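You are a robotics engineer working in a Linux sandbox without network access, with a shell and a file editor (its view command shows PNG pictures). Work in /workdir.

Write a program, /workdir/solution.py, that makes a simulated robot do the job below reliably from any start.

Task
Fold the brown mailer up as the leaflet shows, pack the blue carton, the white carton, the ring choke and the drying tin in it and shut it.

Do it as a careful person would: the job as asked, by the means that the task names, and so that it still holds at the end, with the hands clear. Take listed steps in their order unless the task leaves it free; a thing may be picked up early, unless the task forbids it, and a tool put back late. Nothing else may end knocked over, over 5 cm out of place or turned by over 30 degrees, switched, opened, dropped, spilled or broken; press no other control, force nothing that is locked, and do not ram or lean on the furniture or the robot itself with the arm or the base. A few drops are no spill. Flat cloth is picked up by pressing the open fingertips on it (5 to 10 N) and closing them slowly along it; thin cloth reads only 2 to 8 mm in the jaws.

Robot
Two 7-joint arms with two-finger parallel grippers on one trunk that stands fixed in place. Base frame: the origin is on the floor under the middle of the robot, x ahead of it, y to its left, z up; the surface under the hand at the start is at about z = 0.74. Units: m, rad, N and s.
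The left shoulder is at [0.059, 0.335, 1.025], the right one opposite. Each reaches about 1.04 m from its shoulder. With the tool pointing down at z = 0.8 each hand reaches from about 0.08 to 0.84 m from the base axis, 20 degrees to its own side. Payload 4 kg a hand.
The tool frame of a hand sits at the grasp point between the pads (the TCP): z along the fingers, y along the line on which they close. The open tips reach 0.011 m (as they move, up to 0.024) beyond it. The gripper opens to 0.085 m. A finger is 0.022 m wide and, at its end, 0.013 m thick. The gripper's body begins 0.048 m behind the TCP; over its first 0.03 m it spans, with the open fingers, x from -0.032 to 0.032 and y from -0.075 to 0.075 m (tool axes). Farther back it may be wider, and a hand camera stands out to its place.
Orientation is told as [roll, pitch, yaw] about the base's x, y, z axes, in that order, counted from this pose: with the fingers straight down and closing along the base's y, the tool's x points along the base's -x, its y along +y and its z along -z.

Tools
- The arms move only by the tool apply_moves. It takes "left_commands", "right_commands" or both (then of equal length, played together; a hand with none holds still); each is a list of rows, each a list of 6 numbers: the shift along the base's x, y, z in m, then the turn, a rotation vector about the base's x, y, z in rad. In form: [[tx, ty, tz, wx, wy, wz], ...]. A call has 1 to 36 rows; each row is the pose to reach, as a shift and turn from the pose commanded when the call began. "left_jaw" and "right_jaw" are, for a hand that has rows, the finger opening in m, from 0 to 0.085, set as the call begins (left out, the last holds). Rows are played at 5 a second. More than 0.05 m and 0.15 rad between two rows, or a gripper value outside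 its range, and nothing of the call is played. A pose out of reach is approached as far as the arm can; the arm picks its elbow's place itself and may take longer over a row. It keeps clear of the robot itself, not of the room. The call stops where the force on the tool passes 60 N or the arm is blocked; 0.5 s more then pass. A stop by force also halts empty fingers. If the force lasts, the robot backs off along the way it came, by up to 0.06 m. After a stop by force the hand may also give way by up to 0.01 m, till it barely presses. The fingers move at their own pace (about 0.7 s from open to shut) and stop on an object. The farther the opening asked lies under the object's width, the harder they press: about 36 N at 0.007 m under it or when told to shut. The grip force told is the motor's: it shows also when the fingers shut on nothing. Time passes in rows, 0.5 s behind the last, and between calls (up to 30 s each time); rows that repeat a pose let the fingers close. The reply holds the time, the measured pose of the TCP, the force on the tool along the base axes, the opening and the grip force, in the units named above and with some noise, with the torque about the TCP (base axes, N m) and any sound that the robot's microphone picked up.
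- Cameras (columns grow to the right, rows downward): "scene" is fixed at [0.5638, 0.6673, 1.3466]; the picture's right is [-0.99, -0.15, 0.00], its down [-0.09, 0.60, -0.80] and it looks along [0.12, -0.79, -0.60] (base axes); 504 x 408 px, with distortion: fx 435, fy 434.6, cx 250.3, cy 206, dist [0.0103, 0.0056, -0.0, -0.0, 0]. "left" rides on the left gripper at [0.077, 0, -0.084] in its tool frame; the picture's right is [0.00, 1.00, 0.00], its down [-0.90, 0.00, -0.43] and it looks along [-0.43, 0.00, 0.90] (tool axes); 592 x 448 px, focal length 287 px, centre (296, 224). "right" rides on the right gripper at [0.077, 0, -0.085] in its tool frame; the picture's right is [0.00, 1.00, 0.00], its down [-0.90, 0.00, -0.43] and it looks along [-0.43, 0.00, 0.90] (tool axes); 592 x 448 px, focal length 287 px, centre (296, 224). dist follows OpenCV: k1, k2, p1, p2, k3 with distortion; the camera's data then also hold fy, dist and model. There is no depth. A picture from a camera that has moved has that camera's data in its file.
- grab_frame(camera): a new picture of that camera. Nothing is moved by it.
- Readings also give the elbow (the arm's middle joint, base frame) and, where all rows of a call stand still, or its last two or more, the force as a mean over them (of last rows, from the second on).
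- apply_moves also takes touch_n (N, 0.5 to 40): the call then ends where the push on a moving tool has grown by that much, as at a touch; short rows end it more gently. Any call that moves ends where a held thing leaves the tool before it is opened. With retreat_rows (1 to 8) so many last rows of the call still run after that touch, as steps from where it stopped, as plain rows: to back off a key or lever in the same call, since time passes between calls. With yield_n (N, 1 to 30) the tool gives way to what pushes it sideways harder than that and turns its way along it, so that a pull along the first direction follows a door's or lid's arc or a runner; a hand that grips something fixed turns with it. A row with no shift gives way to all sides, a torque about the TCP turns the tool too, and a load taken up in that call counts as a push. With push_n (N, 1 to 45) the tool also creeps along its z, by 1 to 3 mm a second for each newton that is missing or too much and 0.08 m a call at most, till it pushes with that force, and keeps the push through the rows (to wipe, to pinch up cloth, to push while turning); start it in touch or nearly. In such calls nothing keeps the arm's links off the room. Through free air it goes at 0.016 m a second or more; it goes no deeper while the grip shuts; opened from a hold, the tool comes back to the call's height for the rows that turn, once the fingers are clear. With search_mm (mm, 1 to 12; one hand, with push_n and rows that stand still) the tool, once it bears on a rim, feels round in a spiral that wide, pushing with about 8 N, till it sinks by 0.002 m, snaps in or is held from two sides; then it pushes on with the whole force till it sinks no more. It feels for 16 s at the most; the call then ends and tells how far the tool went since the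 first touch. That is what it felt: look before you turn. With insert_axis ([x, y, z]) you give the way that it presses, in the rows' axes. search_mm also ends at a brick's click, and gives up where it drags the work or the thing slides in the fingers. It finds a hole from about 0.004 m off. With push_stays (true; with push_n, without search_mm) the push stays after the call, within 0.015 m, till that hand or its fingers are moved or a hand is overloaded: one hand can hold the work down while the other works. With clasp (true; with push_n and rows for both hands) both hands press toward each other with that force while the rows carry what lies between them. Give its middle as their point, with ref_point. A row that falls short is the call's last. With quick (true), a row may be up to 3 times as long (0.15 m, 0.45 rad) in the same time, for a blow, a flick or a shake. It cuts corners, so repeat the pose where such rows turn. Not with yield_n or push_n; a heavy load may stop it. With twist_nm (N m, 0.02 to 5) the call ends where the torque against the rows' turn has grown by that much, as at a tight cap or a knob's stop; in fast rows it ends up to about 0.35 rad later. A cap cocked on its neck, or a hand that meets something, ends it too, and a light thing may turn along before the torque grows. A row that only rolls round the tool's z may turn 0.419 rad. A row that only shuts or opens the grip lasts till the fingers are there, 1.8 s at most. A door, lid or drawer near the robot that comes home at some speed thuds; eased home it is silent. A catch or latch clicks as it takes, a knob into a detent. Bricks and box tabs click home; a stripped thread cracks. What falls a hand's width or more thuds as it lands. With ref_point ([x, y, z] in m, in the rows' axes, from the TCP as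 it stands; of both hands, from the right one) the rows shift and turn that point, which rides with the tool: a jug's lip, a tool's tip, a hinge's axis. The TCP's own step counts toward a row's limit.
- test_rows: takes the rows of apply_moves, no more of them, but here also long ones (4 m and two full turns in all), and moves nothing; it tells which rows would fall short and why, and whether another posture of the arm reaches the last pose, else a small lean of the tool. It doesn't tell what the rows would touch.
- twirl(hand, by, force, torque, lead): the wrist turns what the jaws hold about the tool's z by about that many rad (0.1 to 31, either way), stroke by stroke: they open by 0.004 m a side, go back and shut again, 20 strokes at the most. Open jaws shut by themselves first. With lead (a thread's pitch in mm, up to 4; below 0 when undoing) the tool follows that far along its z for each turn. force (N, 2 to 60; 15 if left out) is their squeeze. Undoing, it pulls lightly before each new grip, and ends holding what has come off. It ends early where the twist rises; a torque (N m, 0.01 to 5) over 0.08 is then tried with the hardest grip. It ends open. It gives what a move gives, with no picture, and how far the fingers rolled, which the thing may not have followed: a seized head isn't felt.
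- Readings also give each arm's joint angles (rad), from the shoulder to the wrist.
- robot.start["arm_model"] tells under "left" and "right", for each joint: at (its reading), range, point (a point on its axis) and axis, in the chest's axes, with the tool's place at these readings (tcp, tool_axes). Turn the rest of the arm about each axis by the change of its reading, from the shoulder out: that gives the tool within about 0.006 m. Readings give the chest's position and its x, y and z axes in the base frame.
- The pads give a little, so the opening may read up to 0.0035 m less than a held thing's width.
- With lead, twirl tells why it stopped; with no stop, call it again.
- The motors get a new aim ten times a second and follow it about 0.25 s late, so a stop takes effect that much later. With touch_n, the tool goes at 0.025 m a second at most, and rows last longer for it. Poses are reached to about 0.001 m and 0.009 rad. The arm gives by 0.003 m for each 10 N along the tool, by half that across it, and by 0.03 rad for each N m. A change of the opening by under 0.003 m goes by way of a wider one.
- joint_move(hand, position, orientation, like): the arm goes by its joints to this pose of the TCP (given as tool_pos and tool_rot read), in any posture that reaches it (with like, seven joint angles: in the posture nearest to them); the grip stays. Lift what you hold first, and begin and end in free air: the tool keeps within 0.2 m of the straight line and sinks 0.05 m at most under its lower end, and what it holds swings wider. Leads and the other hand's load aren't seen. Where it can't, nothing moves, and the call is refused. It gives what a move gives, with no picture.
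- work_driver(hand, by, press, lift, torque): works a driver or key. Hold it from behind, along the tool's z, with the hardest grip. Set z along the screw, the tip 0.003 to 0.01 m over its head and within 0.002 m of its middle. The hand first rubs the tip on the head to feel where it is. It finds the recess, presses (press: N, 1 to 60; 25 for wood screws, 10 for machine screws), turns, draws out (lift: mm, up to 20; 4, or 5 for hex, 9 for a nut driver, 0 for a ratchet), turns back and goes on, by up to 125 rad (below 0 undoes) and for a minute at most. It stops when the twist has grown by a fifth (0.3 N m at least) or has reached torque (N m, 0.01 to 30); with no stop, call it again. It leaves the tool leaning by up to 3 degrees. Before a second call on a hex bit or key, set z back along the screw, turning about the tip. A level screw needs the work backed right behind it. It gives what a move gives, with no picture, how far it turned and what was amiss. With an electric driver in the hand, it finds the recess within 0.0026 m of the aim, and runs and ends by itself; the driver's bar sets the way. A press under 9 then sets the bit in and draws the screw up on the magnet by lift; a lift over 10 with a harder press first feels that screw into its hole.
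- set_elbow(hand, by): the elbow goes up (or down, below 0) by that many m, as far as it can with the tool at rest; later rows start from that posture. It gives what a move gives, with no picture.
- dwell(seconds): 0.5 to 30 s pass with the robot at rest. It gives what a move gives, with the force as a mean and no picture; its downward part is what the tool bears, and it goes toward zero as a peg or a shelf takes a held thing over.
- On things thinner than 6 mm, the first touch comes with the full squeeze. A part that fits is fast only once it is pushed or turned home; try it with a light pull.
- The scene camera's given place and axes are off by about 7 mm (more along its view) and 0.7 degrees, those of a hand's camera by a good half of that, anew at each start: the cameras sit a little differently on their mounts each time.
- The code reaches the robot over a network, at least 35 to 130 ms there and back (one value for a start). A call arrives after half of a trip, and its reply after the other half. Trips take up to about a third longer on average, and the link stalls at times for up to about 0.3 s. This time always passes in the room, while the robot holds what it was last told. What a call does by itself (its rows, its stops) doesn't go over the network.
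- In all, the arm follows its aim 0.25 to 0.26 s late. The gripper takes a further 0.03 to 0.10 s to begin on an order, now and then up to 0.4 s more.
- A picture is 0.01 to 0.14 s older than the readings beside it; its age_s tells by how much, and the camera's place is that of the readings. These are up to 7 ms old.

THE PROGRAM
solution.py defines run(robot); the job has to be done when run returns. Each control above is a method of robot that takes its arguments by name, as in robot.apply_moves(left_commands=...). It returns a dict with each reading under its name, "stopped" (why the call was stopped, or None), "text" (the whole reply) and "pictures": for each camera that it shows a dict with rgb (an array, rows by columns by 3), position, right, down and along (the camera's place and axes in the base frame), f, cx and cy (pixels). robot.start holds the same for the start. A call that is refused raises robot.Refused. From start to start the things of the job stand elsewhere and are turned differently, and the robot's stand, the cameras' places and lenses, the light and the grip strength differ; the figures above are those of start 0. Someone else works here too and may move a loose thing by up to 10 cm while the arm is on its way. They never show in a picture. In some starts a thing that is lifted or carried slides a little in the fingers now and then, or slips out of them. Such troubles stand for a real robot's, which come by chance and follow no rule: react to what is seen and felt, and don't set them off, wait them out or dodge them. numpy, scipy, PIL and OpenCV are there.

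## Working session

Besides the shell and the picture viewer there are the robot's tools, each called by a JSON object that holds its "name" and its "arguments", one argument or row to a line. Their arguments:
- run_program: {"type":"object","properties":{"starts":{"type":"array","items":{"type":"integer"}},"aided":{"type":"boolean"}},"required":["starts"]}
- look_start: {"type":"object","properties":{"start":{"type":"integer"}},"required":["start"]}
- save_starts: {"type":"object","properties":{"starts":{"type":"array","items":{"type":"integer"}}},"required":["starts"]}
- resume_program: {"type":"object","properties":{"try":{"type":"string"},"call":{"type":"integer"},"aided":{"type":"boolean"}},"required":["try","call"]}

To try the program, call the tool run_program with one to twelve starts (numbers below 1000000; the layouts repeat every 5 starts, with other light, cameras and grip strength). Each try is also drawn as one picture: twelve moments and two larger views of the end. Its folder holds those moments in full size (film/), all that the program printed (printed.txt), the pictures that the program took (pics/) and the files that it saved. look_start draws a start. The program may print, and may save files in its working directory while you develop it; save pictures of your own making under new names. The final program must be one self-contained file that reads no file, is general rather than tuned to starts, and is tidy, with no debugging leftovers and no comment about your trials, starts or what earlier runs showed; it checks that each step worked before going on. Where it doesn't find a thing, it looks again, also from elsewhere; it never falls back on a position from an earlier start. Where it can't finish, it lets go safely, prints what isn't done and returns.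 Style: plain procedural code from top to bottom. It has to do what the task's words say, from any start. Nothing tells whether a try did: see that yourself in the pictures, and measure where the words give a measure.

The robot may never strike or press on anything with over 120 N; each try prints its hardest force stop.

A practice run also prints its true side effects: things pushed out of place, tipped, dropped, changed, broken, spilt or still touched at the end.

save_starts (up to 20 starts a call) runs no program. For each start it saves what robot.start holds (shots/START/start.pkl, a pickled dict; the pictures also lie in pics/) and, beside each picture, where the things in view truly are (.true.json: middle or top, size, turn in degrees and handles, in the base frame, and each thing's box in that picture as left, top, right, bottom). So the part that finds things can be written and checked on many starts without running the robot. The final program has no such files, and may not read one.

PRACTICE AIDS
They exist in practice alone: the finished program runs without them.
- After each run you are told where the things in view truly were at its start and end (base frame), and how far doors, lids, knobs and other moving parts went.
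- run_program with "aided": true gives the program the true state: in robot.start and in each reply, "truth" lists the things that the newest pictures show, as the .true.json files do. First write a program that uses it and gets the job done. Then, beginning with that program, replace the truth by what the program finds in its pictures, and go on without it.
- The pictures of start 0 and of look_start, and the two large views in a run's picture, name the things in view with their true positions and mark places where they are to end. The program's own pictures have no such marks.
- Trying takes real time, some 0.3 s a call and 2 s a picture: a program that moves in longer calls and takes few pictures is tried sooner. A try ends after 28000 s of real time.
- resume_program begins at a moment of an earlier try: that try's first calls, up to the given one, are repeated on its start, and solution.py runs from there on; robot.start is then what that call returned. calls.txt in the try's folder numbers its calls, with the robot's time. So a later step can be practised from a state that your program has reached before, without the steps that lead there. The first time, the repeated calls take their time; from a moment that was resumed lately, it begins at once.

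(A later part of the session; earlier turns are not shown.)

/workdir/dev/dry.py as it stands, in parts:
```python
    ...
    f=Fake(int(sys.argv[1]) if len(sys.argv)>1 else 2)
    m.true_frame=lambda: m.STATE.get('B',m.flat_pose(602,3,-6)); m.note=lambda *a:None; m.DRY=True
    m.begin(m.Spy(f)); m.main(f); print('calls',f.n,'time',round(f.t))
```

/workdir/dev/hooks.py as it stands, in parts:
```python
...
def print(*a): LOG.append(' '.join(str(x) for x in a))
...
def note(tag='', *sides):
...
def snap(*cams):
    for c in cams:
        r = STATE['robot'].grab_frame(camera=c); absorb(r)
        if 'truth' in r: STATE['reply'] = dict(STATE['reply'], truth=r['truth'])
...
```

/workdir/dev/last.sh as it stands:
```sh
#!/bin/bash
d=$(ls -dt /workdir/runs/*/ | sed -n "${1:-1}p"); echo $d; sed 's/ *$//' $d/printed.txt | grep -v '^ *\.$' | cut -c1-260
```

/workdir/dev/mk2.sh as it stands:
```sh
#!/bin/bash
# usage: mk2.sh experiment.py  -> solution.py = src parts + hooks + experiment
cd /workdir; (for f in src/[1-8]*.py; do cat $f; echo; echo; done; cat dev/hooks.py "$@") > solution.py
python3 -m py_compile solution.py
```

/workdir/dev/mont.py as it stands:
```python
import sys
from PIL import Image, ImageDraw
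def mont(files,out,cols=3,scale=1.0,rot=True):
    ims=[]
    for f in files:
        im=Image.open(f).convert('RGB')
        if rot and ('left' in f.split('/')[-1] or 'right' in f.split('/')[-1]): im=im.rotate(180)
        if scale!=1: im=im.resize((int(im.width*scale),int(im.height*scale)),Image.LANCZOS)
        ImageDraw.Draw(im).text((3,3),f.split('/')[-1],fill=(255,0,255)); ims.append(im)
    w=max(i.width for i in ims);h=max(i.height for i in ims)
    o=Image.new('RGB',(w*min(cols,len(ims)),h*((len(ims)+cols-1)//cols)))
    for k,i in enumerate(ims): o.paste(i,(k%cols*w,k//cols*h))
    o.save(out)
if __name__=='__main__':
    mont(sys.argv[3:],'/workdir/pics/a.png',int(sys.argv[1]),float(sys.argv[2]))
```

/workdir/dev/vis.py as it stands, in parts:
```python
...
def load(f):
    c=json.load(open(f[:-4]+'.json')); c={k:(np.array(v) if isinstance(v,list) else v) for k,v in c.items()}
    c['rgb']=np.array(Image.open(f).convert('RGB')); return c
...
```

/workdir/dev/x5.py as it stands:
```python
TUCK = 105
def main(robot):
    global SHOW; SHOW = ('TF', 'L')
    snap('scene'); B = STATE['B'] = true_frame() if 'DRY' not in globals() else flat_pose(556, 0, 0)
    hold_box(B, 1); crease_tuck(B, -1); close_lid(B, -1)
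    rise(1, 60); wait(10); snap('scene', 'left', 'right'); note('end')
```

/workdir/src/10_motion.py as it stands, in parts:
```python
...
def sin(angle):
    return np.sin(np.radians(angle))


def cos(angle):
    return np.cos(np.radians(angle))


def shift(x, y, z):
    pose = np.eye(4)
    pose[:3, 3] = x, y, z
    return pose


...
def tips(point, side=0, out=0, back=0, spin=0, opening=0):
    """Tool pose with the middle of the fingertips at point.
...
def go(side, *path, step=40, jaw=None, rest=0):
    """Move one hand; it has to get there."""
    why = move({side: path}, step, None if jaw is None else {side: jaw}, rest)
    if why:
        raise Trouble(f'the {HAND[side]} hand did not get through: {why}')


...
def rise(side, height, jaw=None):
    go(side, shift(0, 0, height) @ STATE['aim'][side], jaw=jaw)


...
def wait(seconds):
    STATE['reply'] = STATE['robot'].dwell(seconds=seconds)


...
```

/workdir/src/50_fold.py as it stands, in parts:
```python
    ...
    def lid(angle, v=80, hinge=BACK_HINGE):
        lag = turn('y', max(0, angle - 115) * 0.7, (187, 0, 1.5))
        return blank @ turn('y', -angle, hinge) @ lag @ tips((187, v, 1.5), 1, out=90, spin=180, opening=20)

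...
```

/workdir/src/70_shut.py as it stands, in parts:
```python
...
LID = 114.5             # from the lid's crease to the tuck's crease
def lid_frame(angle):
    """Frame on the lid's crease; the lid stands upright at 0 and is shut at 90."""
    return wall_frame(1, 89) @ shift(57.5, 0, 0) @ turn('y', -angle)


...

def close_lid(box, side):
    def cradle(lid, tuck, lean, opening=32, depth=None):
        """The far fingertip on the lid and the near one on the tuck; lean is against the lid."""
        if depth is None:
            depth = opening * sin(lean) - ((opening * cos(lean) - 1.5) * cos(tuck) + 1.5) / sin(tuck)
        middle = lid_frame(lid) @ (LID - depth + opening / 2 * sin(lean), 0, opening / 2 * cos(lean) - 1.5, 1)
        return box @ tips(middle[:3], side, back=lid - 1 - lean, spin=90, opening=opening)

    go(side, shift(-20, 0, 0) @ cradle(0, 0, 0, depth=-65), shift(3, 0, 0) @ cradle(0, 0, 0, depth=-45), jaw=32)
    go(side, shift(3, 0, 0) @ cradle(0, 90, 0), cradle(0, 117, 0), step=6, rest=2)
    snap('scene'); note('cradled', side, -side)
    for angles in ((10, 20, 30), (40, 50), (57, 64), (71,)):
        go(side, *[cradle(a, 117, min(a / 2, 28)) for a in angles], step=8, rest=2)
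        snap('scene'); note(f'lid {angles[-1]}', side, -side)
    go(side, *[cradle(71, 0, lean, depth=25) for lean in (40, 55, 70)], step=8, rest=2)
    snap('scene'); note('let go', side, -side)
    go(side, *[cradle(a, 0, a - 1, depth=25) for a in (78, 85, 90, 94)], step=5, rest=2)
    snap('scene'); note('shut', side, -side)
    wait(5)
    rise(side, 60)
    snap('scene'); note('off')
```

{"name": "resume_program", "arguments": {
  "try": "030_start2",
  "call": 291,
  "aided": true
}}

```text
start 2: the program ran to its end; ended at 589 s after 37 calls; force stops 0; side effects: sp box lid is still touched; picture: runs/032_start2/film.png
truly, at the start (base frame, m): brown mailer middle [0.602, 0.003, 0.741], turned -96.0 degrees; blue carton middle [0.609, -0.319, 0.751], turned -85.0 degrees; brown mailer inside top [0.606, 0.002, 0.743], turned -96.0 degrees; white carton middle [0.649, 0.289, 0.751], turned -58.0 degrees; ring choke middle [0.727, 0.217, 0.75], turned -57.0 degrees; drying tin middle [0.731, -0.298, 0.75], turned -84.0 degrees; brown mailer right inner wall middle [0.581, -0.188, 0.741], turned to 0.0 degrees (shut 90.0, open 0.0); brown mailer right wall top middle [0.585, -0.156, 0.741], turned to 0.0 degrees (shut 90.0, open 0.0); brown mailer right front ear middle [0.503, -0.108, 0.741], turned to -0.0 degrees (shut 90.0, open 0.0); brown mailer right outer wall middle [0.588, -0.124, 0.741], turned to -0.0 degrees (shut 90.0, open 0.0); brown mailer left front ear middle [0.529, 0.133, 0.741], turned to -0.0 degrees (shut 90.0, open 0.0); brown mailer left inner wall middle [0.623, 0.193, 0.741], turned to 0.0 degrees (shut 90.0, open 0.0); brown mailer left wall top middle [0.62, 0.162, 0.741], turned to 0.0 degrees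 (shut 90.0, open 0.0); brown mailer left outer wall middle [0.616, 0.13, 0.741], turned to -0.0 degrees (shut 90.0, open 0.0); brown mailer right back ear middle [0.675, -0.127, 0.741], turned to 0.0 degrees (shut 90.0, open 0.0); brown mailer front wall middle [0.515, 0.012, 0.741], turned to 0.0 degrees (shut 90.0, open 0.0)
truly, at the end (base frame, m): brown mailer middle [0.572, 0.002, 0.741], turned -87.0 degrees; ring choke middle [0.554, 0.003, 0.753], turned -54.0 degrees; brown mailer tuck flap middle [0.506, -0.002, 0.847], turned to 46.3 degrees (shut 90.0, open 0.0); brown mailer left lid wing middle [0.564, 0.089, 0.809], turned to 88.1 degrees (shut 90.0, open 0.0); brown mailer left wall top middle [0.566, 0.097, 0.799], turned to 93.5 degrees (shut 90.0, open 0.0); brown mailer lid middle [0.58, 0.003, 0.827], turned to 61.4 degrees (shut 90.0, open 0.0); brown mailer left front ear middle [0.533, 0.095, 0.77], turned to 89.5 degrees (shut 90.0, open 0.0); brown mailer left outer wall middle [0.566, 0.1, 0.771], turned to 89.5 degrees (shut 90.0, open 0.0); brown mailer left inner wall middle [0.567, 0.093, 0.771], turned to 85.8 degrees (shut 90.0, open 0.0); brown mailer front wall middle [0.512, -0.001, 0.77], turned to 89.2 degrees (shut 90.0, open 0.0); brown mailer right wall top middle [0.577, -0.093, 0.799], turned to 94.4 degrees (shut 90.0, open 0.0); brown mailer back wall middle [0.631, 0.005, 0.771], turned to 90.0 degrees (shut 90.0, open 0.0); brown mailer right outer wall middle [0.577, -0.096, 0.771], turned to 89.5 degrees (shut 90.0, open 0.0)
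truly, parts that move: brown mailer right inner wall turns from 90 (shut) to 0 (open) degrees: 0 at the start, 0 to 84.9 on the way, 84.9 at the end; brown mailer right wall top turns from 90 (shut) to 0 (open) degrees: 0 at the start, 0 to 94.5 on the way, 94.4 at the end; brown mailer right front ear turns from 90 (shut) to 0 (open) degrees: -0 at the start, -0 to -0 on the way, -0 at the end; brown mailer right outer wall turns from 90 (shut) to 0 (open) degrees: -0 at the start, -0 to 89.5 on the way, 89.5 at the end; brown mailer left front ear turns from 90 (shut) to 0 (open) degrees: -0 at the start, -0 to 89.5 on the way, 89.5 at the end; brown mailer left inner wall turns from 90 (shut) to 0 (open) degrees: 0 at the start, 0 to 85.8 on the way, 85.8 at the end; brown mailer left wall top turns from 90 (shut) to 0 (open) degrees: 0 at the start, 0 to 93.6 on the way, 93.5 at the end; brown mailer left outer wall turns from 90 (shut) to 0 (open) degrees: -0 at the start, -0 to 90.4 on the way, 89.5 at the end
                                                                                                                                                                                                                                                                                                                                                                                                                                                                                                                                                                                                                                                                                                                                                                                                                                                                                                                                                                                                                                                                                                                                                                                                                                                                                                                                                                                                                       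                                                                                                                                                                                                                                                                                                                                                                                                                                                                                                                                                                                                                                                                                                                                                                                                                                                                                                                                                                                                                                                                                                                                                                           .
```

```bash
cd /workdir; dev/last.sh; ls runs/032_start2/pics | tail -12; python3 dev/mont.py 3 0.9 $(ls runs/032_start2/pics/*.png | tail -6)
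```

```text
/workdir/runs/032_start2/
[5] 532s holding | l [-11, 101, 59] F[-4.6, 2.1, 17.0] w0.0 e0.16 |  M[558, 3, 741] y3 t0
[9] 541s tuck | r [51, 0, 172] F[-0.7, -1.9, 0.2] w3.3 e0.08 | l [-9, 101, 59] F[-1.8, 1.3, 16.0] w0.0 e0.16 | L=3.7 TF=103.4 M[560, 2, 742] y3 t0
[13] 546s tuck free | TF=53.1 M[560, 2, 741] y3 t0
[16] 553s cradled | r [48, 0, 169] F[-0.9, -1.5, 13.0] w35.2 e-0.14 | l [-9, 101, 59] F[-1.0, 0.7, 15.4] w0.0 e0.16 | L=6.5 TF=99.3 M[560, 2, 741] y3 t0
[18] 556s lid 30 | r [-2, 0, 142] F[-4.2, -2.3, 7.8] w37.4 e-0.15 | l [-8, 101, 59] F[-1.2, 0.4, 15.9] w0.0 e0.16 | L=38.0 TF=101.5 M[560, 2, 741] y3 t0
[20] 559s lid 50 | r [-24, 0, 114] F[-5.4, -2.0, 4.9] w38.4 e-0.12 | l [-8, 101, 59] F[-1.2, 0.9, 15.6] w0.0 e0.16 | L=59.1 TF=97.4 M[561, 2, 741] y3 t0
[22] 560s lid 64 | r [-33, 1, 95] F[-3.6, -1.1, 10.3] w33.5 e-0.07 | l [-8, 101, 58] F[-0.2, 0.7, 15.7] w0.0 e0.16 | L=69.8 TF=93.8 M[562, 2, 741] y4 t0
   !23 apply_moves stopped in row 1 (right hand): the held thing left the tool; the commanded pose is now the measured one
[25] 563s lid 71 | r [-33, 2, 81] F[-1.3, 0.0, 1.6] w32.3 e-0.02 | l [-8, 100, 59] F[-2.9, 0.3, 19.2] w0.0 e0.17 | L=76.5 TF=80.8 M[572, 2, 741] y3 t0
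[27] 566s let go | r [-39, 0, 92] F[0.5, -0.5, 1.8] w32.3 e-0.15 | l [-8, 100, 59] F[-2.8, 0.5, 19.0] w0.0 e0.17 | L=75.3 TF=58.3 M[572, 2, 741] y3 t0
[29] 569s shut | r [-42, 1, 64] F[1.6, -1.4, 11.1] w33.9 e-0.15 | l [-8, 101, 59] F[-2.7, 0.6, 18.9] w0.0 e0.17 | L=88.7 TF=30.9 M[572, 2, 741] y3 t0
[32] 576s off | L=61.5 TF=46.3 M[572, 2, 741] y3 t0
[37] 588s end | L=61.4 TF=46.3 M[572, 2, 741] y3 t0
375_scene.json
375_scene.png
377_scene.json
377_scene.png
380_scene.json
380_scene.png
383_scene.json
383_scene.png
384_left.json
384_left.png
385_right.json
385_right.png
```

View /workdir/pics/a.png

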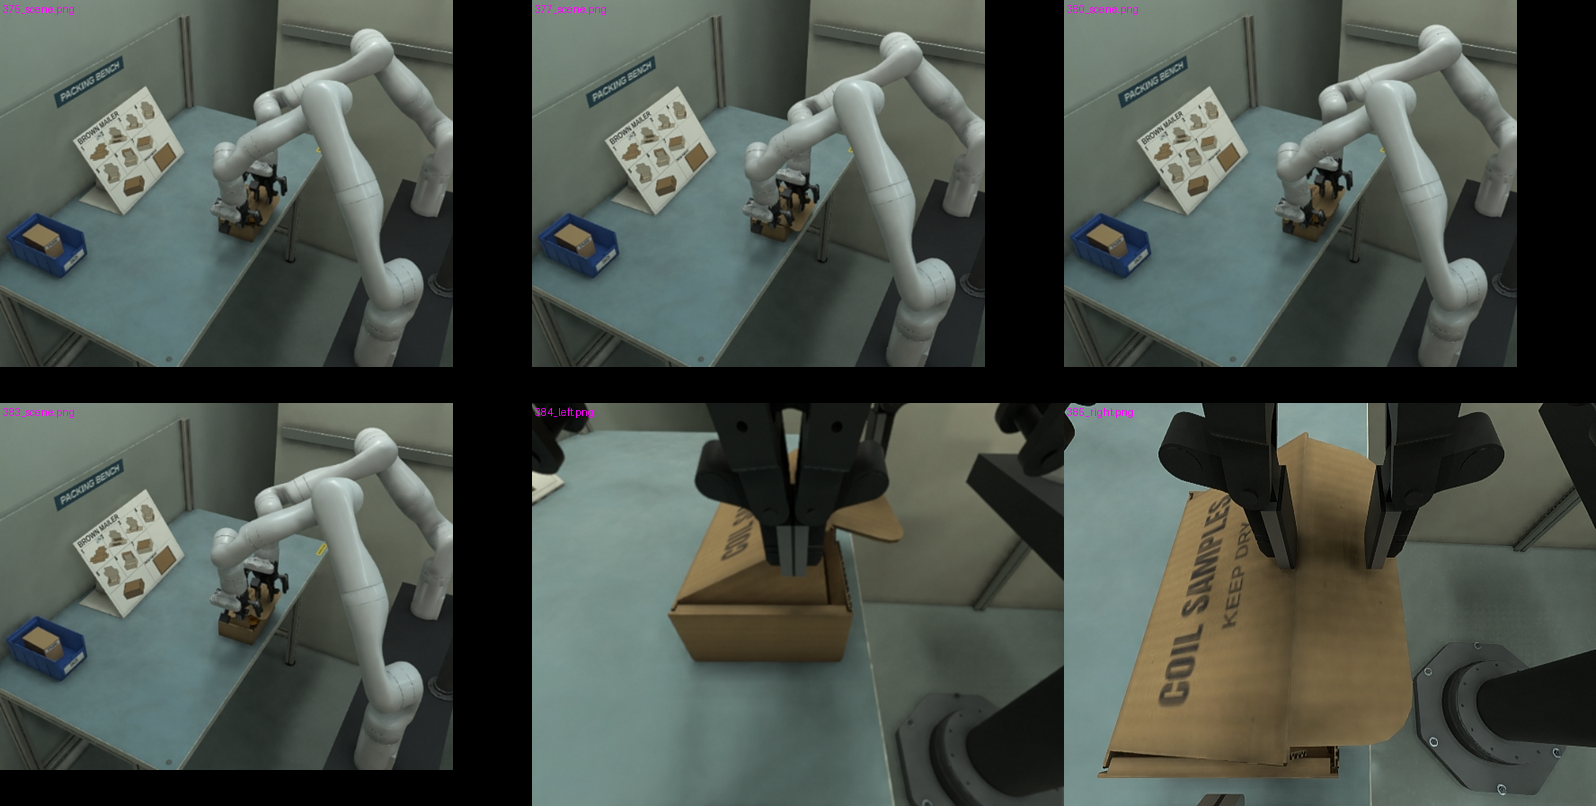

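```bash
cd /workdir; python3 - <<'EOF'
s=open('src/70_shut.py').read()
a=s.index('def close_lid')
s=s[:a]+'''def close_lid(box, side):
    def on_lid(lid, depth, lean, opening=48):
        """The far fingertip on the lid, depth mm behind the tuck's crease; lean is against the lid."""
        middle = lid_frame(lid) @ (LID - depth + opening / 2 * sin(lean), 0, opening / 2 * cos(lean) - 1.5, 1)
        return box @ tips(middle[:3], side, back=lid - 1 - lean, spin=90, opening=opening)

    def cradle(lid, tuck, radius=39, opening=48):
        """The same, with the near fingertip on the tuck."""
        lean = np.degrees(np.arccos((radius * sin(tuck) - 1.5 * cos(tuck) + 1.5) / opening))
        return on_lid(lid, opening * sin(lean) - radius * cos(tuck) - 1.5 * sin(tuck), lean)

    go(side, shift(-15, 0, 0) @ on_lid(0, -65, 0, 75), on_lid(-4, -50, 0, 75), jaw=75)
    go(side, on_lid(-4, 15, 0, 75), step=15)
    go(side, *[on_lid(a, 15, 1.2 * a, 75) for a in range(0, 51, 10)], step=12, rest=1)
    snap('scene'); note('pushed', side, -side)
    go(side, cradle(50, 50), step=8, jaw=48, rest=2)
    snap('scene'); note('cradled', side, -side)
    for angles in ((60, 70, 80), (90, 100, 110, 117)):
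        go(side, *[cradle(50, a) for a in angles], step=6, rest=2)
        snap('scene'); note(f'tuck {angles[-1]}', side, -side)
    for angles in ((55, 60), (64, 68)):
        go(side, *[cradle(a, 117) for a in angles], step=6, rest=2)
        snap('scene'); note(f'lid {angles[-1]}', side, -side)
    go(side, on_lid(70, 44, 50), on_lid(75, 42, 65), on_lid(80, 40, 79), step=6, rest=2)
    snap('scene'); note('let go', side, -side)
    go(side, *[on_lid(a, 40, a - 1) for a in (85, 90, 95)], step=5, rest=2)
    snap('scene'); note('shut', side, -side)
    wait(5)
    rise(side, 60)
    snap('scene'); note('off')
'''
open('src/70_shut.py','w').write(s)
d=open('dev/dry.py').read()
d=d.replace("m.DRY=True","m.DRY=True; m.bear_down=lambda *a,**k:None")
open('dev/dry.py','w').write(d)
EOF
dev/mk2.sh dev/x5.py; python3 -W ignore dev/dry.py
```

```text
call 7 {'right limit': 2} ['crease_tuck:490']
call 21 {'hands': 0} ['close_lid:517']
call 23 {'hands': 0} ['close_lid:520']
call 25 {'hands': 12} ['close_lid:520']
call 27 {'hands': 0} ['close_lid:522']
call 29 {'hands': 0} ['close_lid:524']
call 32 {'hands': 0} ['close_lid:527', 'rise:181']
call 34 {'hands': 0} ['rise:181']
calls 38 time 63
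```

{"name": "resume_program", "arguments": {
  "try": "030_start2",
  "call": 291,
  "aided": true
}}

```text
start 2: the program ran to its end; ended at 592 s after 41 calls; force stops 0; side effects: none; picture: runs/033_start2/film.png
truly, at the start (base frame, m): brown mailer middle [0.602, 0.003, 0.741], turned -96.0 degrees; blue carton middle [0.609, -0.319, 0.751], turned -85.0 degrees; brown mailer inside top [0.606, 0.002, 0.743], turned -96.0 degrees; white carton middle [0.649, 0.289, 0.751], turned -58.0 degrees; ring choke middle [0.727, 0.217, 0.75], turned -57.0 degrees; drying tin middle [0.731, -0.298, 0.75], turned -84.0 degrees; brown mailer right inner wall middle [0.581, -0.188, 0.741], turned to 0.0 degrees (shut 90.0, open 0.0); brown mailer right wall top middle [0.585, -0.156, 0.741], turned to 0.0 degrees (shut 90.0, open 0.0); brown mailer right front ear middle [0.503, -0.108, 0.741], turned to -0.0 degrees (shut 90.0, open 0.0); brown mailer right outer wall middle [0.588, -0.124, 0.741], turned to -0.0 degrees (shut 90.0, open 0.0); brown mailer left front ear middle [0.529, 0.133, 0.741], turned to -0.0 degrees (shut 90.0, open 0.0); brown mailer left inner wall middle [0.623, 0.193, 0.741], turned to 0.0 degrees (shut 90.0, open 0.0); brown mailer left wall top middle [0.62, 0.162, 0.741], turned to 0.0 degrees (shut 90.0, open 0.0); brown mailer left outer wall middle [0.616, 0.13, 0.741], turned to -0.0 degrees (shut 90.0, open 0.0); brown mailer right back ear middle [0.675, -0.127, 0.741], turned to 0.0 degrees (shut 90.0, open 0.0); brown mailer front wall middle [0.515, 0.012, 0.741], turned to 0.0 degrees (shut 90.0, open 0.0)
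truly, at the end (base frame, m): brown mailer left wall top middle [0.555, 0.098, 0.799], turned to 93.5 degrees (shut 90.0, open 0.0); brown mailer lid middle [0.561, 0.003, 0.797], turned to 91.0 degrees (shut 90.0, open 0.0); brown mailer left lid wing middle [0.555, 0.09, 0.776], turned to 88.9 degrees (shut 90.0, open 0.0); brown mailer left outer wall middle [0.555, 0.101, 0.771], turned to 89.5 degrees (shut 90.0, open 0.0); brown mailer left inner wall middle [0.555, 0.094, 0.771], turned to 85.8 degrees (shut 90.0, open 0.0); brown mailer left front ear middle [0.522, 0.096, 0.77], turned to 89.5 degrees (shut 90.0, open 0.0); brown mailer front wall middle [0.501, -0.001, 0.77], turned to 89.0 degrees (shut 90.0, open 0.0); brown mailer tuck flap middle [0.504, -0.001, 0.769], turned to 88.6 degrees (shut 90.0, open 0.0); brown mailer right wall top middle [0.566, -0.092, 0.799], turned to 94.2 degrees (shut 90.0, open 0.0); brown mailer back wall middle [0.619, 0.006, 0.771], turned to 91.3 degrees (shut 90.0, open 0.0); brown mailer right inner wall middle [0.566, -0.088, 0.77], turned to 85.1 degrees (shut 90.0, open 0.0); brown mailer right outer wall middle [0.566, -0.096, 0.771], turned to 89.5 degrees (shut 90.0, open 0.0)
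truly, parts that move: brown mailer right inner wall turns from 90 (shut) to 0 (open) degrees: 0 at the start, 0 to 85.1 on the way, 85.1 at the end; brown mailer right wall top turns from 90 (shut) to 0 (open) degrees: 0 at the start, 0 to 94.5 on the way, 94.2 at the end; brown mailer right front ear turns from 90 (shut) to 0 (open) degrees: -0 at the start, -0 to -0 on the way, -0 at the end; brown mailer right outer wall turns from 90 (shut) to 0 (open) degrees: -0 at the start, -0 to 89.5 on the way, 89.5 at the end; brown mailer left front ear turns from 90 (shut) to 0 (open) degrees: -0 at the start, -0 to 89.5 on the way, 89.5 at the end; brown mailer left inner wall turns from 90 (shut) to 0 (open) degrees: 0 at the start, 0 to 85.8 on the way, 85.8 at the end; brown mailer left wall top turns from 90 (shut) to 0 (open) degrees: 0 at the start, 0 to 93.6 on the way, 93.5 at the end; brown mailer left outer wall turns from 90 (shut) to 0 (open) degrees: -0 at the start, -0 to 90.4 on the way, 89.5 at the end
                                                                                                                                                                                                                                                                                                                                                                                                                                                                                                                                                                                                                                                                                                                                                                                                                                                                                                                                                                                                                                                                                                                                                                                                                                                                                                                                                                                                                       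                                                                                                                                                                                                                                                                                                                                                                                                                                                                                                                                                                                                                                                                                                                                                                                                                                                                                                                                                                                                                                                                                                                                                                           .
```

```bash
cd /workdir; dev/last.sh
```

```text
/workdir/runs/033_start2/
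[6] 534s holding | l [-11, 102, 59] F[-5.0, 1.6, 18.2] w0.0 e0.16 |  M[558, 3, 741] y3 t0
[10] 544s tuck | r [52, -1, 172] F[-0.3, -1.8, 0.6] w3.4 e0.08 | l [-8, 101, 58] F[-1.5, 0.6, 18.6] w0.0 e0.16 | L=4.2 TF=103.3 M[561, 2, 742] y3 t0
[14] 549s tuck free | TF=53.0 M[561, 2, 741] y3 t0
[18] 557s pushed | r [-51, 0, 133] F[0.3, -1.4, 1.4] w75.3 e-0.15 | l [-8, 101, 58] F[-1.0, -0.7, 19.3] w0.0 e0.16 | L=47.4 TF=52.8 M[561, 2, 741] y3 t0
[20] 559s cradled | r [-40, 1, 129] F[1.2, 0.2, 0.9] w49.1 e-0.15 | l [-8, 101, 58] F[-1.4, 0.3, 18.8] w0.0 e0.16 | L=46.9 TF=52.6 M[561, 2, 741] y3 t0
[22] 560s tuck 80 | r [-35, 1, 118] F[-1.0, 0.6, 1.4] w49.1 e-0.14 | l [-8, 101, 58] F[-1.3, 0.8, 18.4] w0.0 e0.16 | L=47.8 TF=77.5 M[561, 2, 741] y3 t0
[24] 563s tuck 117 | r [-14, 1, 102] F[-2.4, 1.0, 2.8] w49.0 e-0.14 | l [-8, 101, 58] F[-1.2, 0.8, 18.5] w0.0 e0.16 | L=47.3 TF=112.0 M[561, 2, 741] y3 t0
[26] 565s lid 60 | r [-19, 0, 88] F[-1.2, -1.0, 2.0] w49.6 e-0.12 | l [-8, 101, 58] F[-1.1, 0.7, 18.4] w0.0 e0.16 | L=56.2 TF=113.3 M[561, 2, 741] y3 t0
[28] 567s lid 68 | r [-23, 1, 77] F[0.1, -0.3, 1.8] w50.0 e-0.09 | l [-8, 101, 58] F[-1.2, 0.7, 18.7] w0.0 e0.16 | L=64.1 TF=112.3 M[561, 2, 741] y3 t0
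   !29 apply_moves stopped in row 5 (right hand): the held thing left the tool; the commanded pose is now the measured one
[31] 570s let go | r [-35, 2, 78] F[1.4, -0.2, 2.9] w49.2 e-0.14 | l [-8, 101, 59] F[-4.2, 0.1, 23.8] w0.0 e0.17 | L=74.8 TF=100.6 M[560, 3, 741] y3 t0
[33] 573s shut | r [-38, 1, 57] F[-0.9, -0.1, 4.7] w48.9 e-0.14 | l [-8, 101, 59] F[-3.4, -0.0, 23.3] w0.0 e0.17 | L=91.0 TF=88.6 M[560, 3, 741] y3 t0
[36] 580s off | L=91.0 TF=88.6 M[561, 3, 741] y3 t0
[41] 591s end | L=91.0 TF=88.6
```

```bash
cd /workdir
ls runs/030_start2 runs/027_start2; cat dev/x2.py; for r in 021 027 028 029 030; do echo == $r; sed 's/ *$//' runs/${r}_start2/printed.txt | grep -v '^ *\.$' | cut -c1-200 | grep -v '^   !' | awk 'NR%2==1' | head -14; done
python3 - <<'EOF'
import json,pickle
for s in range(20):
    st=pickle.load(open(f'/workdir/shots/{s}/start.pkl','rb')); seen={}
    for c in ('scene','left','right'):
        for t in json.load(open(f'/workdir/shots/{s}/pics/000_{c}.true.json'))['things']: seen[t['name']]=t
    if s<10: print(s,seen['brown mailer']['centre'],st['chest position'],st['left_tool_pos'],st['left_tool_rot'],st['right_tool_pos'],st['right_tool_rot'],round(st['pictures']['left']['f']),round(st['pictures']['right']['f']))
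print(st['pictures']['left'].keys(), st['pictures']['scene'].keys())
EOF
```

```text
runs/027_start2:
calls.txt
film
film.png
pics
printed.txt
solution.py

runs/030_start2:
calls.txt
film
film.png
pics
printed.txt
solution.py
def main(robot):
    snap('scene'); B = STATE['B'] = true_frame()
    d = -1
    for back, depth, step, w, dyaw in ((0, 4, 8, 0, 0), (0, 4, 8, 0, 8), (0, 7, 8, 0, 8), (15, 5, 8, 0, 8), (0, 5, 8, 30, 8), (0, 5, 3, 30, 8)):
        B = STATE['B'] = true_frame()
        G = B @ shift(30 * d, 0, 0) @ turn('z', dyaw * d); d = -d
        P = lambda f, z: {s: [f @ tips((0, s * 190, z + 11 * sin(back)), s, back=back, opening=w)] for s in HAND}
        move(P(B, 12), jaws={1: w, -1: w}); move(P(B, 3 - depth), step=4, rest=3); note(f'back{back} d{depth} s{step} w{w}', 1, -1)
        move(P(G, 3 - depth), step=step, rest=3); STATE['B'] = G; note('   ', 1, -1)
        move(P(G, 12)); E = np.linalg.inv(G) @ true_frame(); print('      lag', E[:2, 3].round(1), round(yaw_of(E), 1))
== 021
[5] 177s pinched | l [-65, 20, 25] F[-0.0, -0.1, -0.1] w3.4 e0.29 | BW=68 FW=73 LBE=81 LFE=85 M[554, 2, 742] y0 t0
[10] 188s ear 90 | r [-36, -102, 34] F[-0.2, -1.0, 0.0] w0.0 e-0.37 | l [-64, 20, 25] F[0.7, -0.1, 4.1] w3.4 e0.28 | BW=68 FW=73 LBE=81 LFE=85 RFE=89 M[555, 2, 741] y1 t0
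[14] 197s ear done | BW=68 FW=73 LBE=81 LFE=85 RFE=85 M[554, 2, 741] y0 t0
[18] 206s ear 150 | r [48, -72, 33] F[-0.0, -0.6, 0.9] w0.0 e-0.36 | l [-65, 21, 24] F[-0.4, 1.8, 4.3] w3.3 e0.28 | BW=68 FW=73 LFE=85 RBE=145 RFE=85 M[555, 4, 741] y1 t0
[23] 213s upright | l [-60, 20, 26] F[-1.4, 0.4, 6.8] w2.7 e0.35 | BW=67 FW=87 LBE=81 LFE=85 RBE=83 RFE=85 M[553, 2, 741] y0 t0
[28] 222s flat | r [0, -204, 13] F[0.1, -0.8, -0.1] w0.0 e-0.47 | l [-60, 21, 26] F[-1.5, 1.7, 5.8] w2.7 e0.35 | BW=68 FW=87 LBE=81 LFE=85 RBE=83 RFE=85 RIW=5 ROW=11 RWT=6 M[554, 3, 741] y0 t0
[31] 230s free | BW=68 FW=87 LBE=81 LFE=85 RBE=83 RFE=85 ROW=45 RWT=5 M[555, 4, 741] y0 t0
[36] 241s roll (63, 79, 25) | r [2, -83, 70] F[-0.7, -1.7, 2.2] w45.6 e-0.30 | l [-59, 21, 25] F[0.1, 0.7, 5.6] w3.1 e0.35 | BW=68 FW=87 LBE=81 LFE=85 RBE=100 RFE=90 RIW=14 ROW=90 RWT=54 M[555, 4, 741
[40] 244s roll (58, 50, 8) | r [3, -77, 51] F[0.6, 0.4, 7.4] w47.6 e-0.14 | l [-59, 21, 25] F[0.0, 0.7, 5.5] w3.1 e0.35 | BW=68 FW=87 LBE=81 LFE=85 RBE=94 RFE=90 RIW=84 ROW=90 RWT=29 M[555, 4, 741] y1
[45] 249s close 32 | r [5, -76, 44] F[2.7, 8.7, 19.9] w52.6 e-0.08 | l [-59, 20, 25] F[-0.1, -0.0, 4.9] w3.1 e0.35 | BW=68 FW=87 LBE=81 LFE=85 RBE=89 RFE=89 RIW=102 ROW=89 RWT=19 M[555, 4, 741] y1 t0
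[51] 254s close 0 | r [4, -81, 42] F[0.4, 13.5, 20.7] w53.3 e-0.09 | l [-59, 16, 25] F[1.0, -6.7, 2.9] w3.0 e0.35 | BW=69 FW=86 LBE=81 LFE=85 RBE=89 RFE=90 RIW=104 ROW=89 RWT=19 M[554, -2, 741] y0 t0
[57] 258s up | FW=87 LBE=81 LFE=85 RBE=83 RFE=85 RIW=62 ROW=48 RWT=26 M[554, 2, 742] y0 t0
== 027
[1] 287s start | r [1, -89, 63] F[-3.6, 1.0, 13.3] w0.0 e-0.09 | l [-1, 98, 47] F[0.5, 0.2, 8.0] w13.1 e0.31 | FW=91.3 RIW=98.8 ROW=89.6 RWT=80.3 M[561, 4, 741] y2 t0
[6] 292s 11 | r [2, -88, 60] F[-6.9, 0.2, 27.7] w0.0 e-0.09 | FW=91.3 RIW=86.3 ROW=89.9 RWT=94.1 M[561, 4, 741] y2 t0
[10] 296s 17 | r [2, -87, 59] F[-9.2, 1.0, 36.1] w0.0 e-0.09 | FW=91.3 RIW=85.9 ROW=89.9 RWT=94.5 M[561, 4, 741] y2 t0
[14] 299s up | FW=91.4 RIW=84.6 ROW=89.6 RWT=94.7 M[560, 3, 742] y2 t0
== 028
[5] 308s pinched | r [-58, -19, 26] F[-0.1, -0.0, -0.0] w2.6 e-0.24 | BW=89.5 FW=90.7 M[560, 3, 742] y2 t1
[9] 314s rocked | r [-58, -25, 39] F[0.0, 0.3, -0.3] w2.6 e-0.30 | BW=89.5 FW=90.6 M[560, 0, 759] y2 t9
[13] 322s creased | l [0, 81, 98] F[0.2, 1.7, -0.1] w0.0 e0.54 | r [-57, -19, 26] F[-0.4, -1.3, 3.5] w3.2 e-0.24 | FW=89.7 LIW=12.8 LOW=90.4 LWT=15.3 M[561, 2, 741] y1 t0
[18] 337s rolled | l [0, 83, 18] F[0.1, -1.1, 1.5] w45.7 e0.08 | r [-57, -20, 26] F[-0.1, -1.5, 4.5] w2.6 e-0.23 | BW=87.5 FW=89.7 LIW=47.1 LOW=90.2 LWT=99.0 M[561, 2, 741] y1 t0
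[22] 340s close 23 | l [-1, 90, 19] F[-0.3, -3.7, -0.4] w25.2 e0.09 | r [-58, -17, 26] F[0.1, 2.5, 4.2] w3.1 e-0.24 | BW=87.5 FW=89.7 LIW=62.2 LOW=89.0 LWT=98.0 M[560, 5, 742] y2 t0
[26] 344s close 8 | l [0, 96, 21] F[-0.2, -1.7, -1.4] w9.1 e0.09 | r [-58, -18, 25] F[0.2, 1.6, 4.2] w3.1 e-0.24 | FW=89.7 LIW=107.7 LOW=89.9 LWT=72.4 M[560, 4, 742] y2 t0
[30] 348s drag 12 | l [1, 96, 15] F[0.2, -0.8, 4.3] w9.4 e0.09 | r [-58, -18, 25] F[0.6, 1.1, 3.9] w2.4 e-0.24 | FW=89.7 LIW=99.0 LOW=89.7 LWT=81.4 M[561, 3, 741] y2 t0
[37] 355s press 58 | l [-1, 93, 63] F[-2.2, 0.1, 10.3] w0.0 e0.10 | r [-58, -19, 25] F[0.1, 0.6, 4.1] w2.4 e-0.24 | FW=89.7 LIW=97.8 LOW=89.6 LWT=81.4 M[560, 3, 741] y2 t0
[41] 359s press 50 | l [0, 92, 62] F[-5.0, -0.2, 21.0] w0.0 e0.10 | r [-58, -19, 25] F[1.0, 0.6, 3.5] w2.4 e-0.24 | FW=89.7 LIW=88.8 LOW=90.4 LWT=91.7 M[560, 3, 741] y2 t0
[45] 362s up | FW=89.6 LIW=85.7 LOW=89.5 LWT=93.6 M[560, 3, 741] y2 t0
== 029
[6] 380s picked | r [37, -321, 6] F[0.1, -0.0, 0.3] w35.9 e-0.22 |  M[560, 3, 741] y2 t0
[13] 395s pushed | r [2, -23, 8] F[0.1, 1.1, -0.3] w0.0 e-0.15 | BW=87.3 FW=89.6 M[560, 1, 741] y2 t0
[19] 406s picked | l [101, 284, 7] F[-0.1, 0.0, 0.0] w35.8 e0.21 |  M[560, 1, 741] y2 t0
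[26] 422s pushed | l [6, 27, 9] F[0.7, 0.1, -0.8] w0.0 e0.16 | BW=87.3 FW=89.6 M[560, 2, 741] y2 t0
[32] 432s picked | l [176, 209, 8] F[-0.1, 0.0, 0.2] w37.9 e0.29 |  M[560, 2, 741] y2 t0
ring choke [('ring choke', [0.542, 0.004, 0.753], -55.0, 0)]
[43] 455s down | r [28, 3, 12] F[-0.7, -0.8, 3.0] w32.9 e-0.12 | BW=87.3 FW=89.6 M[560, 2, 741] y2 t0
[48] 460s packed |  M[560, 2, 741] y2 t0
== 030
[6] 475s pinched | l [61, -42, 167] F[-0.1, 0.7, 2.8] w2.7 e0.17 | L=2.7 M[560, 3, 741] y2 t0
[11] 484s wing 152 | r [35, -66, 130] F[-0.8, -2.1, 0.3] w0.1 e-0.37 | l [62, -41, 167] F[0.2, 1.5, 3.5] w3.1 e0.17 | RLW=148.9 M[559, 5, 742] y2 t0
[22] 507s pinched | r [64, 38, 167] F[-0.0, -0.2, 3.1] w3.1 e-0.18 | RLW=86.0 M[559, 4, 741] y2 t0
[27] 516s wing 152 | l [34, 60, 132] F[-1.1, 0.8, 0.1] w0.0 e0.36 | r [64, 37, 166] F[0.2, -0.9, 3.5] w3.1 e-0.18 | LLW=150.8 M[558, 3, 741] y3 t0
[36] 538s tuck | r [52, -3, 172] F[-0.0, -1.7, 0.0] w2.9 e0.09 | l [-10, 101, 56] F[0.3, 1.2, 1.0] w0.0 e0.24 | L=6.2 LLW=86.9 TF=100.7 M[568, 1, 742] y2 t0
[43] 550s cradled | r [51, -3, 171] F[-0.7, -0.8, 11.8] w35.0 e-0.15 | l [-10, 101, 57] F[0.1, 0.9, 2.6] w0.0 e0.24 | L=6.5 LLW=86.8 RLW=85.9 TF=93.2 M[569, 3, 741] y2 t0
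[48] 557s lid 50 | r [-24, 1, 114] F[-1.1, 0.1, 2.0] w31.7 e-0.13 | l [-9, 102, 56] F[0.1, 0.8, 4.5] w0.0 e0.24 | L=57.4 LLW=87.9 TF=74.4 M[576, 4, 741] y4 t0
[52] 560s lid 71 | r [-36, 1, 81] F[-1.8, 0.6, 1.5] w31.7 e-0.02 | l [-9, 103, 55] F[0.1, 0.7, 3.3] w0.0 e0.24 | L=74.9 LLW=88.4 TF=71.5 M[578, 4, 741] y5 t0
[56] 566s shut | r [-42, 1, 63] F[1.4, -0.8, 11.9] w33.3 e-0.15 | l [-10, 103, 54] F[0.1, 0.8, 1.3] w0.0 e0.24 | L=87.7 LLW=88.8 TF=30.4 M[579, 3, 741] y5 t0
[64] 585s end | L=60.3 LLW=88.1 TF=40.4 M[578, 3, 741] y5 t0
0 [0.61, -0.042, 0.741] [-0.0001, 0.0001, 1.0246] [0.5111, 0.1843, 0.9818] [0.0, 0.0, 0.0] [0.4985, -0.2171, 1.0236] [0.0, -0.002, -0.002] 287 287
1 [0.608, -0.044, 0.741] [-0.0, 0.0, 1.025] [0.5119, 0.182, 1.0263] [0.0, 0.0, 0.0] [0.5063, -0.198, 1.0404] [0.0, -0.002, -0.002] 287 287
2 [0.602, 0.003, 0.741] [-0.0001, -0.0001, 1.0245] [0.4986, 0.2162, 1.0293] [0.0, 0.0, 0.0] [0.49, -0.235, 0.998] [0.0, -0.002, -0.001] 287 287
3 [0.608, 0.032, 0.741] [-0.0001, -0.0001, 1.0248] [0.5544, 0.293, 0.9797] [0.0, 0.0, 0.0] [0.5164, -0.1696, 1.0381] [0.0, -0.002, -0.002] 287 287
4 [0.623, -0.051, 0.741] [0.0, -0.0001, 1.0249] [0.4397, 0.1348, 1.0537] [0.0, 0.0, 0.0] [0.3024, -0.58, 1.0506] [0.0, 0.0, 0.0] 287 287
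5 [0.61, -0.042, 0.741] [-0.0002, 0.0, 1.0247] [0.5144, 0.1752, 1.0373] [0.0, 0.0, 0.0] [0.4916, -0.232, 1.0514] [0.0, -0.002, -0.002] 287 287
6 [0.608, -0.044, 0.741] [-0.0001, -0.0, 1.0249] [0.4475, 0.1055, 1.0571] [0.0, 0.0, 0.0] [0.5127, -0.268, 0.9736] [0.0, 0.0, 0.0] 287 287
7 [0.602, 0.003, 0.741] [-0.0002, -0.0, 1.0247] [0.5181, 0.1635, 1.0299] [0.0, 0.0, 0.0] [0.5445, -0.294, 0.9729] [0.0, 0.0, 0.0] 287 287
8 [0.608, 0.033, 0.741] [-0.0001, 0.0002, 1.0248] [0.4691, 0.275, 1.0554] [0.0, -0.002, 0.002] [0.4359, -0.1464, 1.0695] [0.0, 0.0, 0.0] 287 287
9 [0.623, -0.05, 0.741] [-0.0, -0.0001, 1.0249] [0.5071, 0.1949, 1.0502] [0.0, 0.0, 0.0] [0.5068, -0.1957, 1.0136] [0.0, 0.0, 0.0] 287 287
dict_keys(['position', 'right', 'down', 'along', 'f', 'cx', 'cy', 'age_s', 'rgb']) dict_keys(['position', 'right', 'down', 'along', 'f', 'cx', 'cy', 'fy', 'dist', 'model', 'age_s', 'rgb'])
```

```bash
cd /workdir; for r in 021 024 025 026 027 030; do echo == $r; sed -n '/^def main/,$p' runs/${r}_start2/solution.py; done; python3 dev/mont.py 3 0.8 shots/0/pics/000_left.png shots/6/pics/000_right.png shots/3/pics/000_left.png shots/14/pics/000_left.png shots/17/pics/000_right.png $(ls runs/029_start2/pics/*right.png | tail -1)
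```

```text
== 021
def main(robot):
    snap('scene'); B = STATE['B'] = true_frame(); fw = 73; bw = 69
    side = -1
    go(side, B @ tips((-40, side * 220, 120), side, out=30, spin=180))
    pinch_front_wall(B, -side, fw)
    fold_ear(B, -1, side, fw); fold_ear(B, 1, side, bw)
    go(-side, B @ shift(0, 0, -4) @ wall_grip(-side, 87, -side * 20), step=5, rest=3); snap('scene'); note('upright', -side)
    crease_side(B, side); roll_side(B, side)
== 024
def main(robot):
    snap('scene'); B = STATE['B'] = true_frame()
    side = -1
    rise(1, -2)
    def P(u, v, z, back, w): return B @ tips((u, side * v, z), side, back=back, spin=180, opening=w)
    for a in ((15, 86, 30, 30, 32), (25, 91, 26, 35, 22)):
        go(side, P(*a), step=5, jaw=a[-1], rest=3); snap('scene'); note(a, side, -side)
    for z in (21, 17, 13, 10):
        go(side, P(25, 91, z, 35, 22), step=2, rest=3); snap('scene'); note(z, side, -side)
        if reading(side, 'force')[2] > 14: break
    for v, w in ((94, 14), (95, 9)):
        go(side, P(25, v, z, 35, 22), step=2, jaw=w, rest=3); snap('scene'); note(w, side, -side)
    set_jaw(side, 22); snap('scene'); note('opened', side); print(STATE['reply']['text'][:900].replace('\n', ' ;'))
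    rise(side, 80); snap('scene', 'right'); note('up')
== 025
def main(robot):
    rise(1, 60); go(1, flat_pose(552, 0, 0) @ tips((0, 200, 150), 1, out=10, spin=90))
    snap('scene', 'right'); B = STATE['B'] = true_frame(); note('free')
    side = -1
    def P(z): return B @ tips((0, side * 93, z), side, back=12, spin=180)
    go(side, P(80), jaw=0)
    for z in (64, 60, 57, 54, 51):
        go(side, P(z), step=3, rest=3); snap('scene'); note(z, side)
    print(STATE['reply']['text'][600:].replace('\n', ' ;'))
    rise(side, 80); snap('scene', 'right'); note('up')
== 026
def main(robot):
    rise(1, -2)
    snap('scene'); B = STATE['B'] = true_frame(); note('free')
    press_side(B, -1); snap('right'); note('up')
    rise(1, 60); snap('right', 'left'); note('released')
    B = STATE['B'] = true_frame(); side = 1
    go(1, B @ tips((0, 220, 150), 1, out=30, spin=90))
    pinch_front_wall(B, -side, 88)
    crease_side(B, side); roll_side(B, side); press_side(B, side); snap('left'); note('up')
    withdraw(-side, 0, jaw=30); withdraw(-side, 70); snap('left', 'right'); note('done')
== 027
def main(robot):
    global SHOW; SHOW = ('R', 'FW', 'BW')
    snap('scene'); B = STATE['B'] = true_frame(); note('start', -1, 1)
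    rise(1, -3)
    P = STATE['aim'][-1]
    for d in (8, 11, 14, 17, 20):
        go(-1, shift(0, 0, -d) @ P, step=2, rest=3); snap('scene'); note(d, -1)
    rise(-1, 60); snap('scene'); note('up'); rise(1, 60); snap('right', 'left'); note('released')
== 030
def main(robot):
    global SHOW; SHOW = ('LL', 'RL', 'TF', 'L')
    snap('scene'); B = STATE['B'] = true_frame() if 'DRY' not in globals() else flat_pose(556, 0, 0)
    fold_wing(B, -1); withdraw(1, 80); go(1, B @ tips((-10, 150, 260), 1, out=12, spin=90))
    snap('scene'); B = STATE['B'] = true_frame(); note('wing free')
    fold_wing(B, 1); hold_box(B, 1); crease_tuck(B, -1); close_lid(B, -1)
    rise(1, 60); wait(10); snap('scene', 'left', 'right'); note('end')
```

View /workdir/pics/a.png

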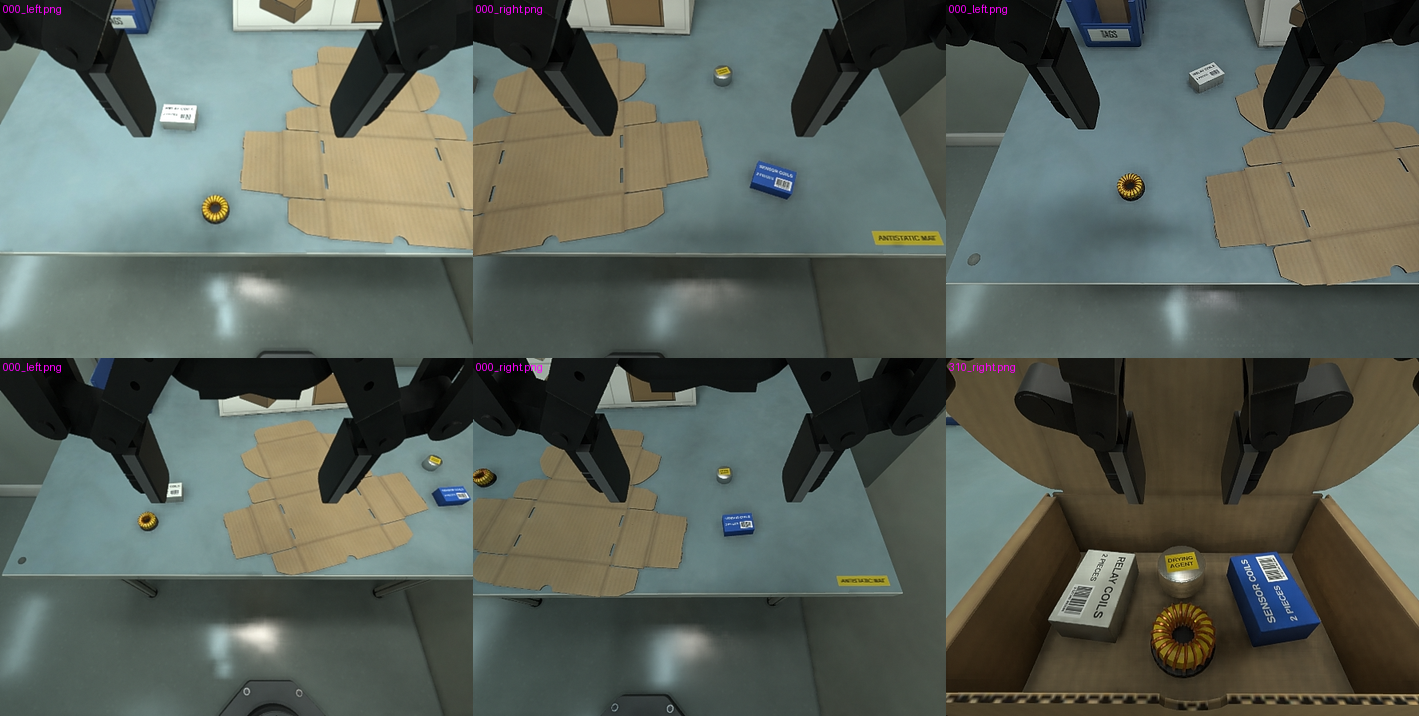

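{"name": "save_starts", "arguments": {
  "starts": [101,202,303,404,505,1006,2007,3008,4009,5010,60011,70012,80013,90014,100015,200016,300017,400018,500019,600020]
}}

```text
shots/101: start.pkl, pics/000_scene.true.json, pics/000_right.true.json, pics/000_left.true.json
shots/202: start.pkl, pics/000_scene.true.json, pics/000_right.true.json, pics/000_left.true.json
shots/303: start.pkl, pics/000_scene.true.json, pics/000_right.true.json, pics/000_left.true.json
shots/404: start.pkl, pics/000_scene.true.json, pics/000_right.true.json, pics/000_left.true.json
shots/505: start.pkl, pics/000_scene.true.json, pics/000_right.true.json, pics/000_left.true.json
shots/1006: start.pkl, pics/000_scene.true.json, pics/000_right.true.json, pics/000_left.true.json
shots/2007: start.pkl, pics/000_scene.true.json, pics/000_right.true.json, pics/000_left.true.json
shots/3008: start.pkl, pics/000_scene.true.json, pics/000_right.true.json, pics/000_left.true.json
shots/4009: start.pkl, pics/000_scene.true.json, pics/000_right.true.json, pics/000_left.true.json
shots/5010: start.pkl, pics/000_scene.true.json, pics/000_right.true.json, pics/000_left.true.json
shots/60011: start.pkl, pics/000_scene.true.json, pics/000_right.true.json, pics/000_left.true.json
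shots/70012: start.pkl, pics/000_scene.true.json, pics/000_right.true.json, pics/000_left.true.json
shots/80013: start.pkl, pics/000_scene.true.json, pics/000_right.true.json, pics/000_left.true.json
shots/90014: start.pkl, pics/000_scene.true.json, pics/000_right.true.json, pics/000_left.true.json
shots/100015: start.pkl, pics/000_scene.true.json, pics/000_right.true.json, pics/000_left.true.json
shots/200016: start.pkl, pics/000_scene.true.json, pics/000_right.true.json, pics/000_left.true.json
shots/300017: start.pkl, pics/000_scene.true.json, pics/000_right.true.json, pics/000_left.true.json
shots/400018: start.pkl, pics/000_scene.true.json, pics/000_right.true.json, pics/000_left.true.json
shots/500019: start.pkl, pics/000_scene.true.json, pics/000_right.true.json, pics/000_left.true.json
shots/600020: start.pkl, pics/000_scene.true.json, pics/000_right.true.json, pics/000_left.true.json
```

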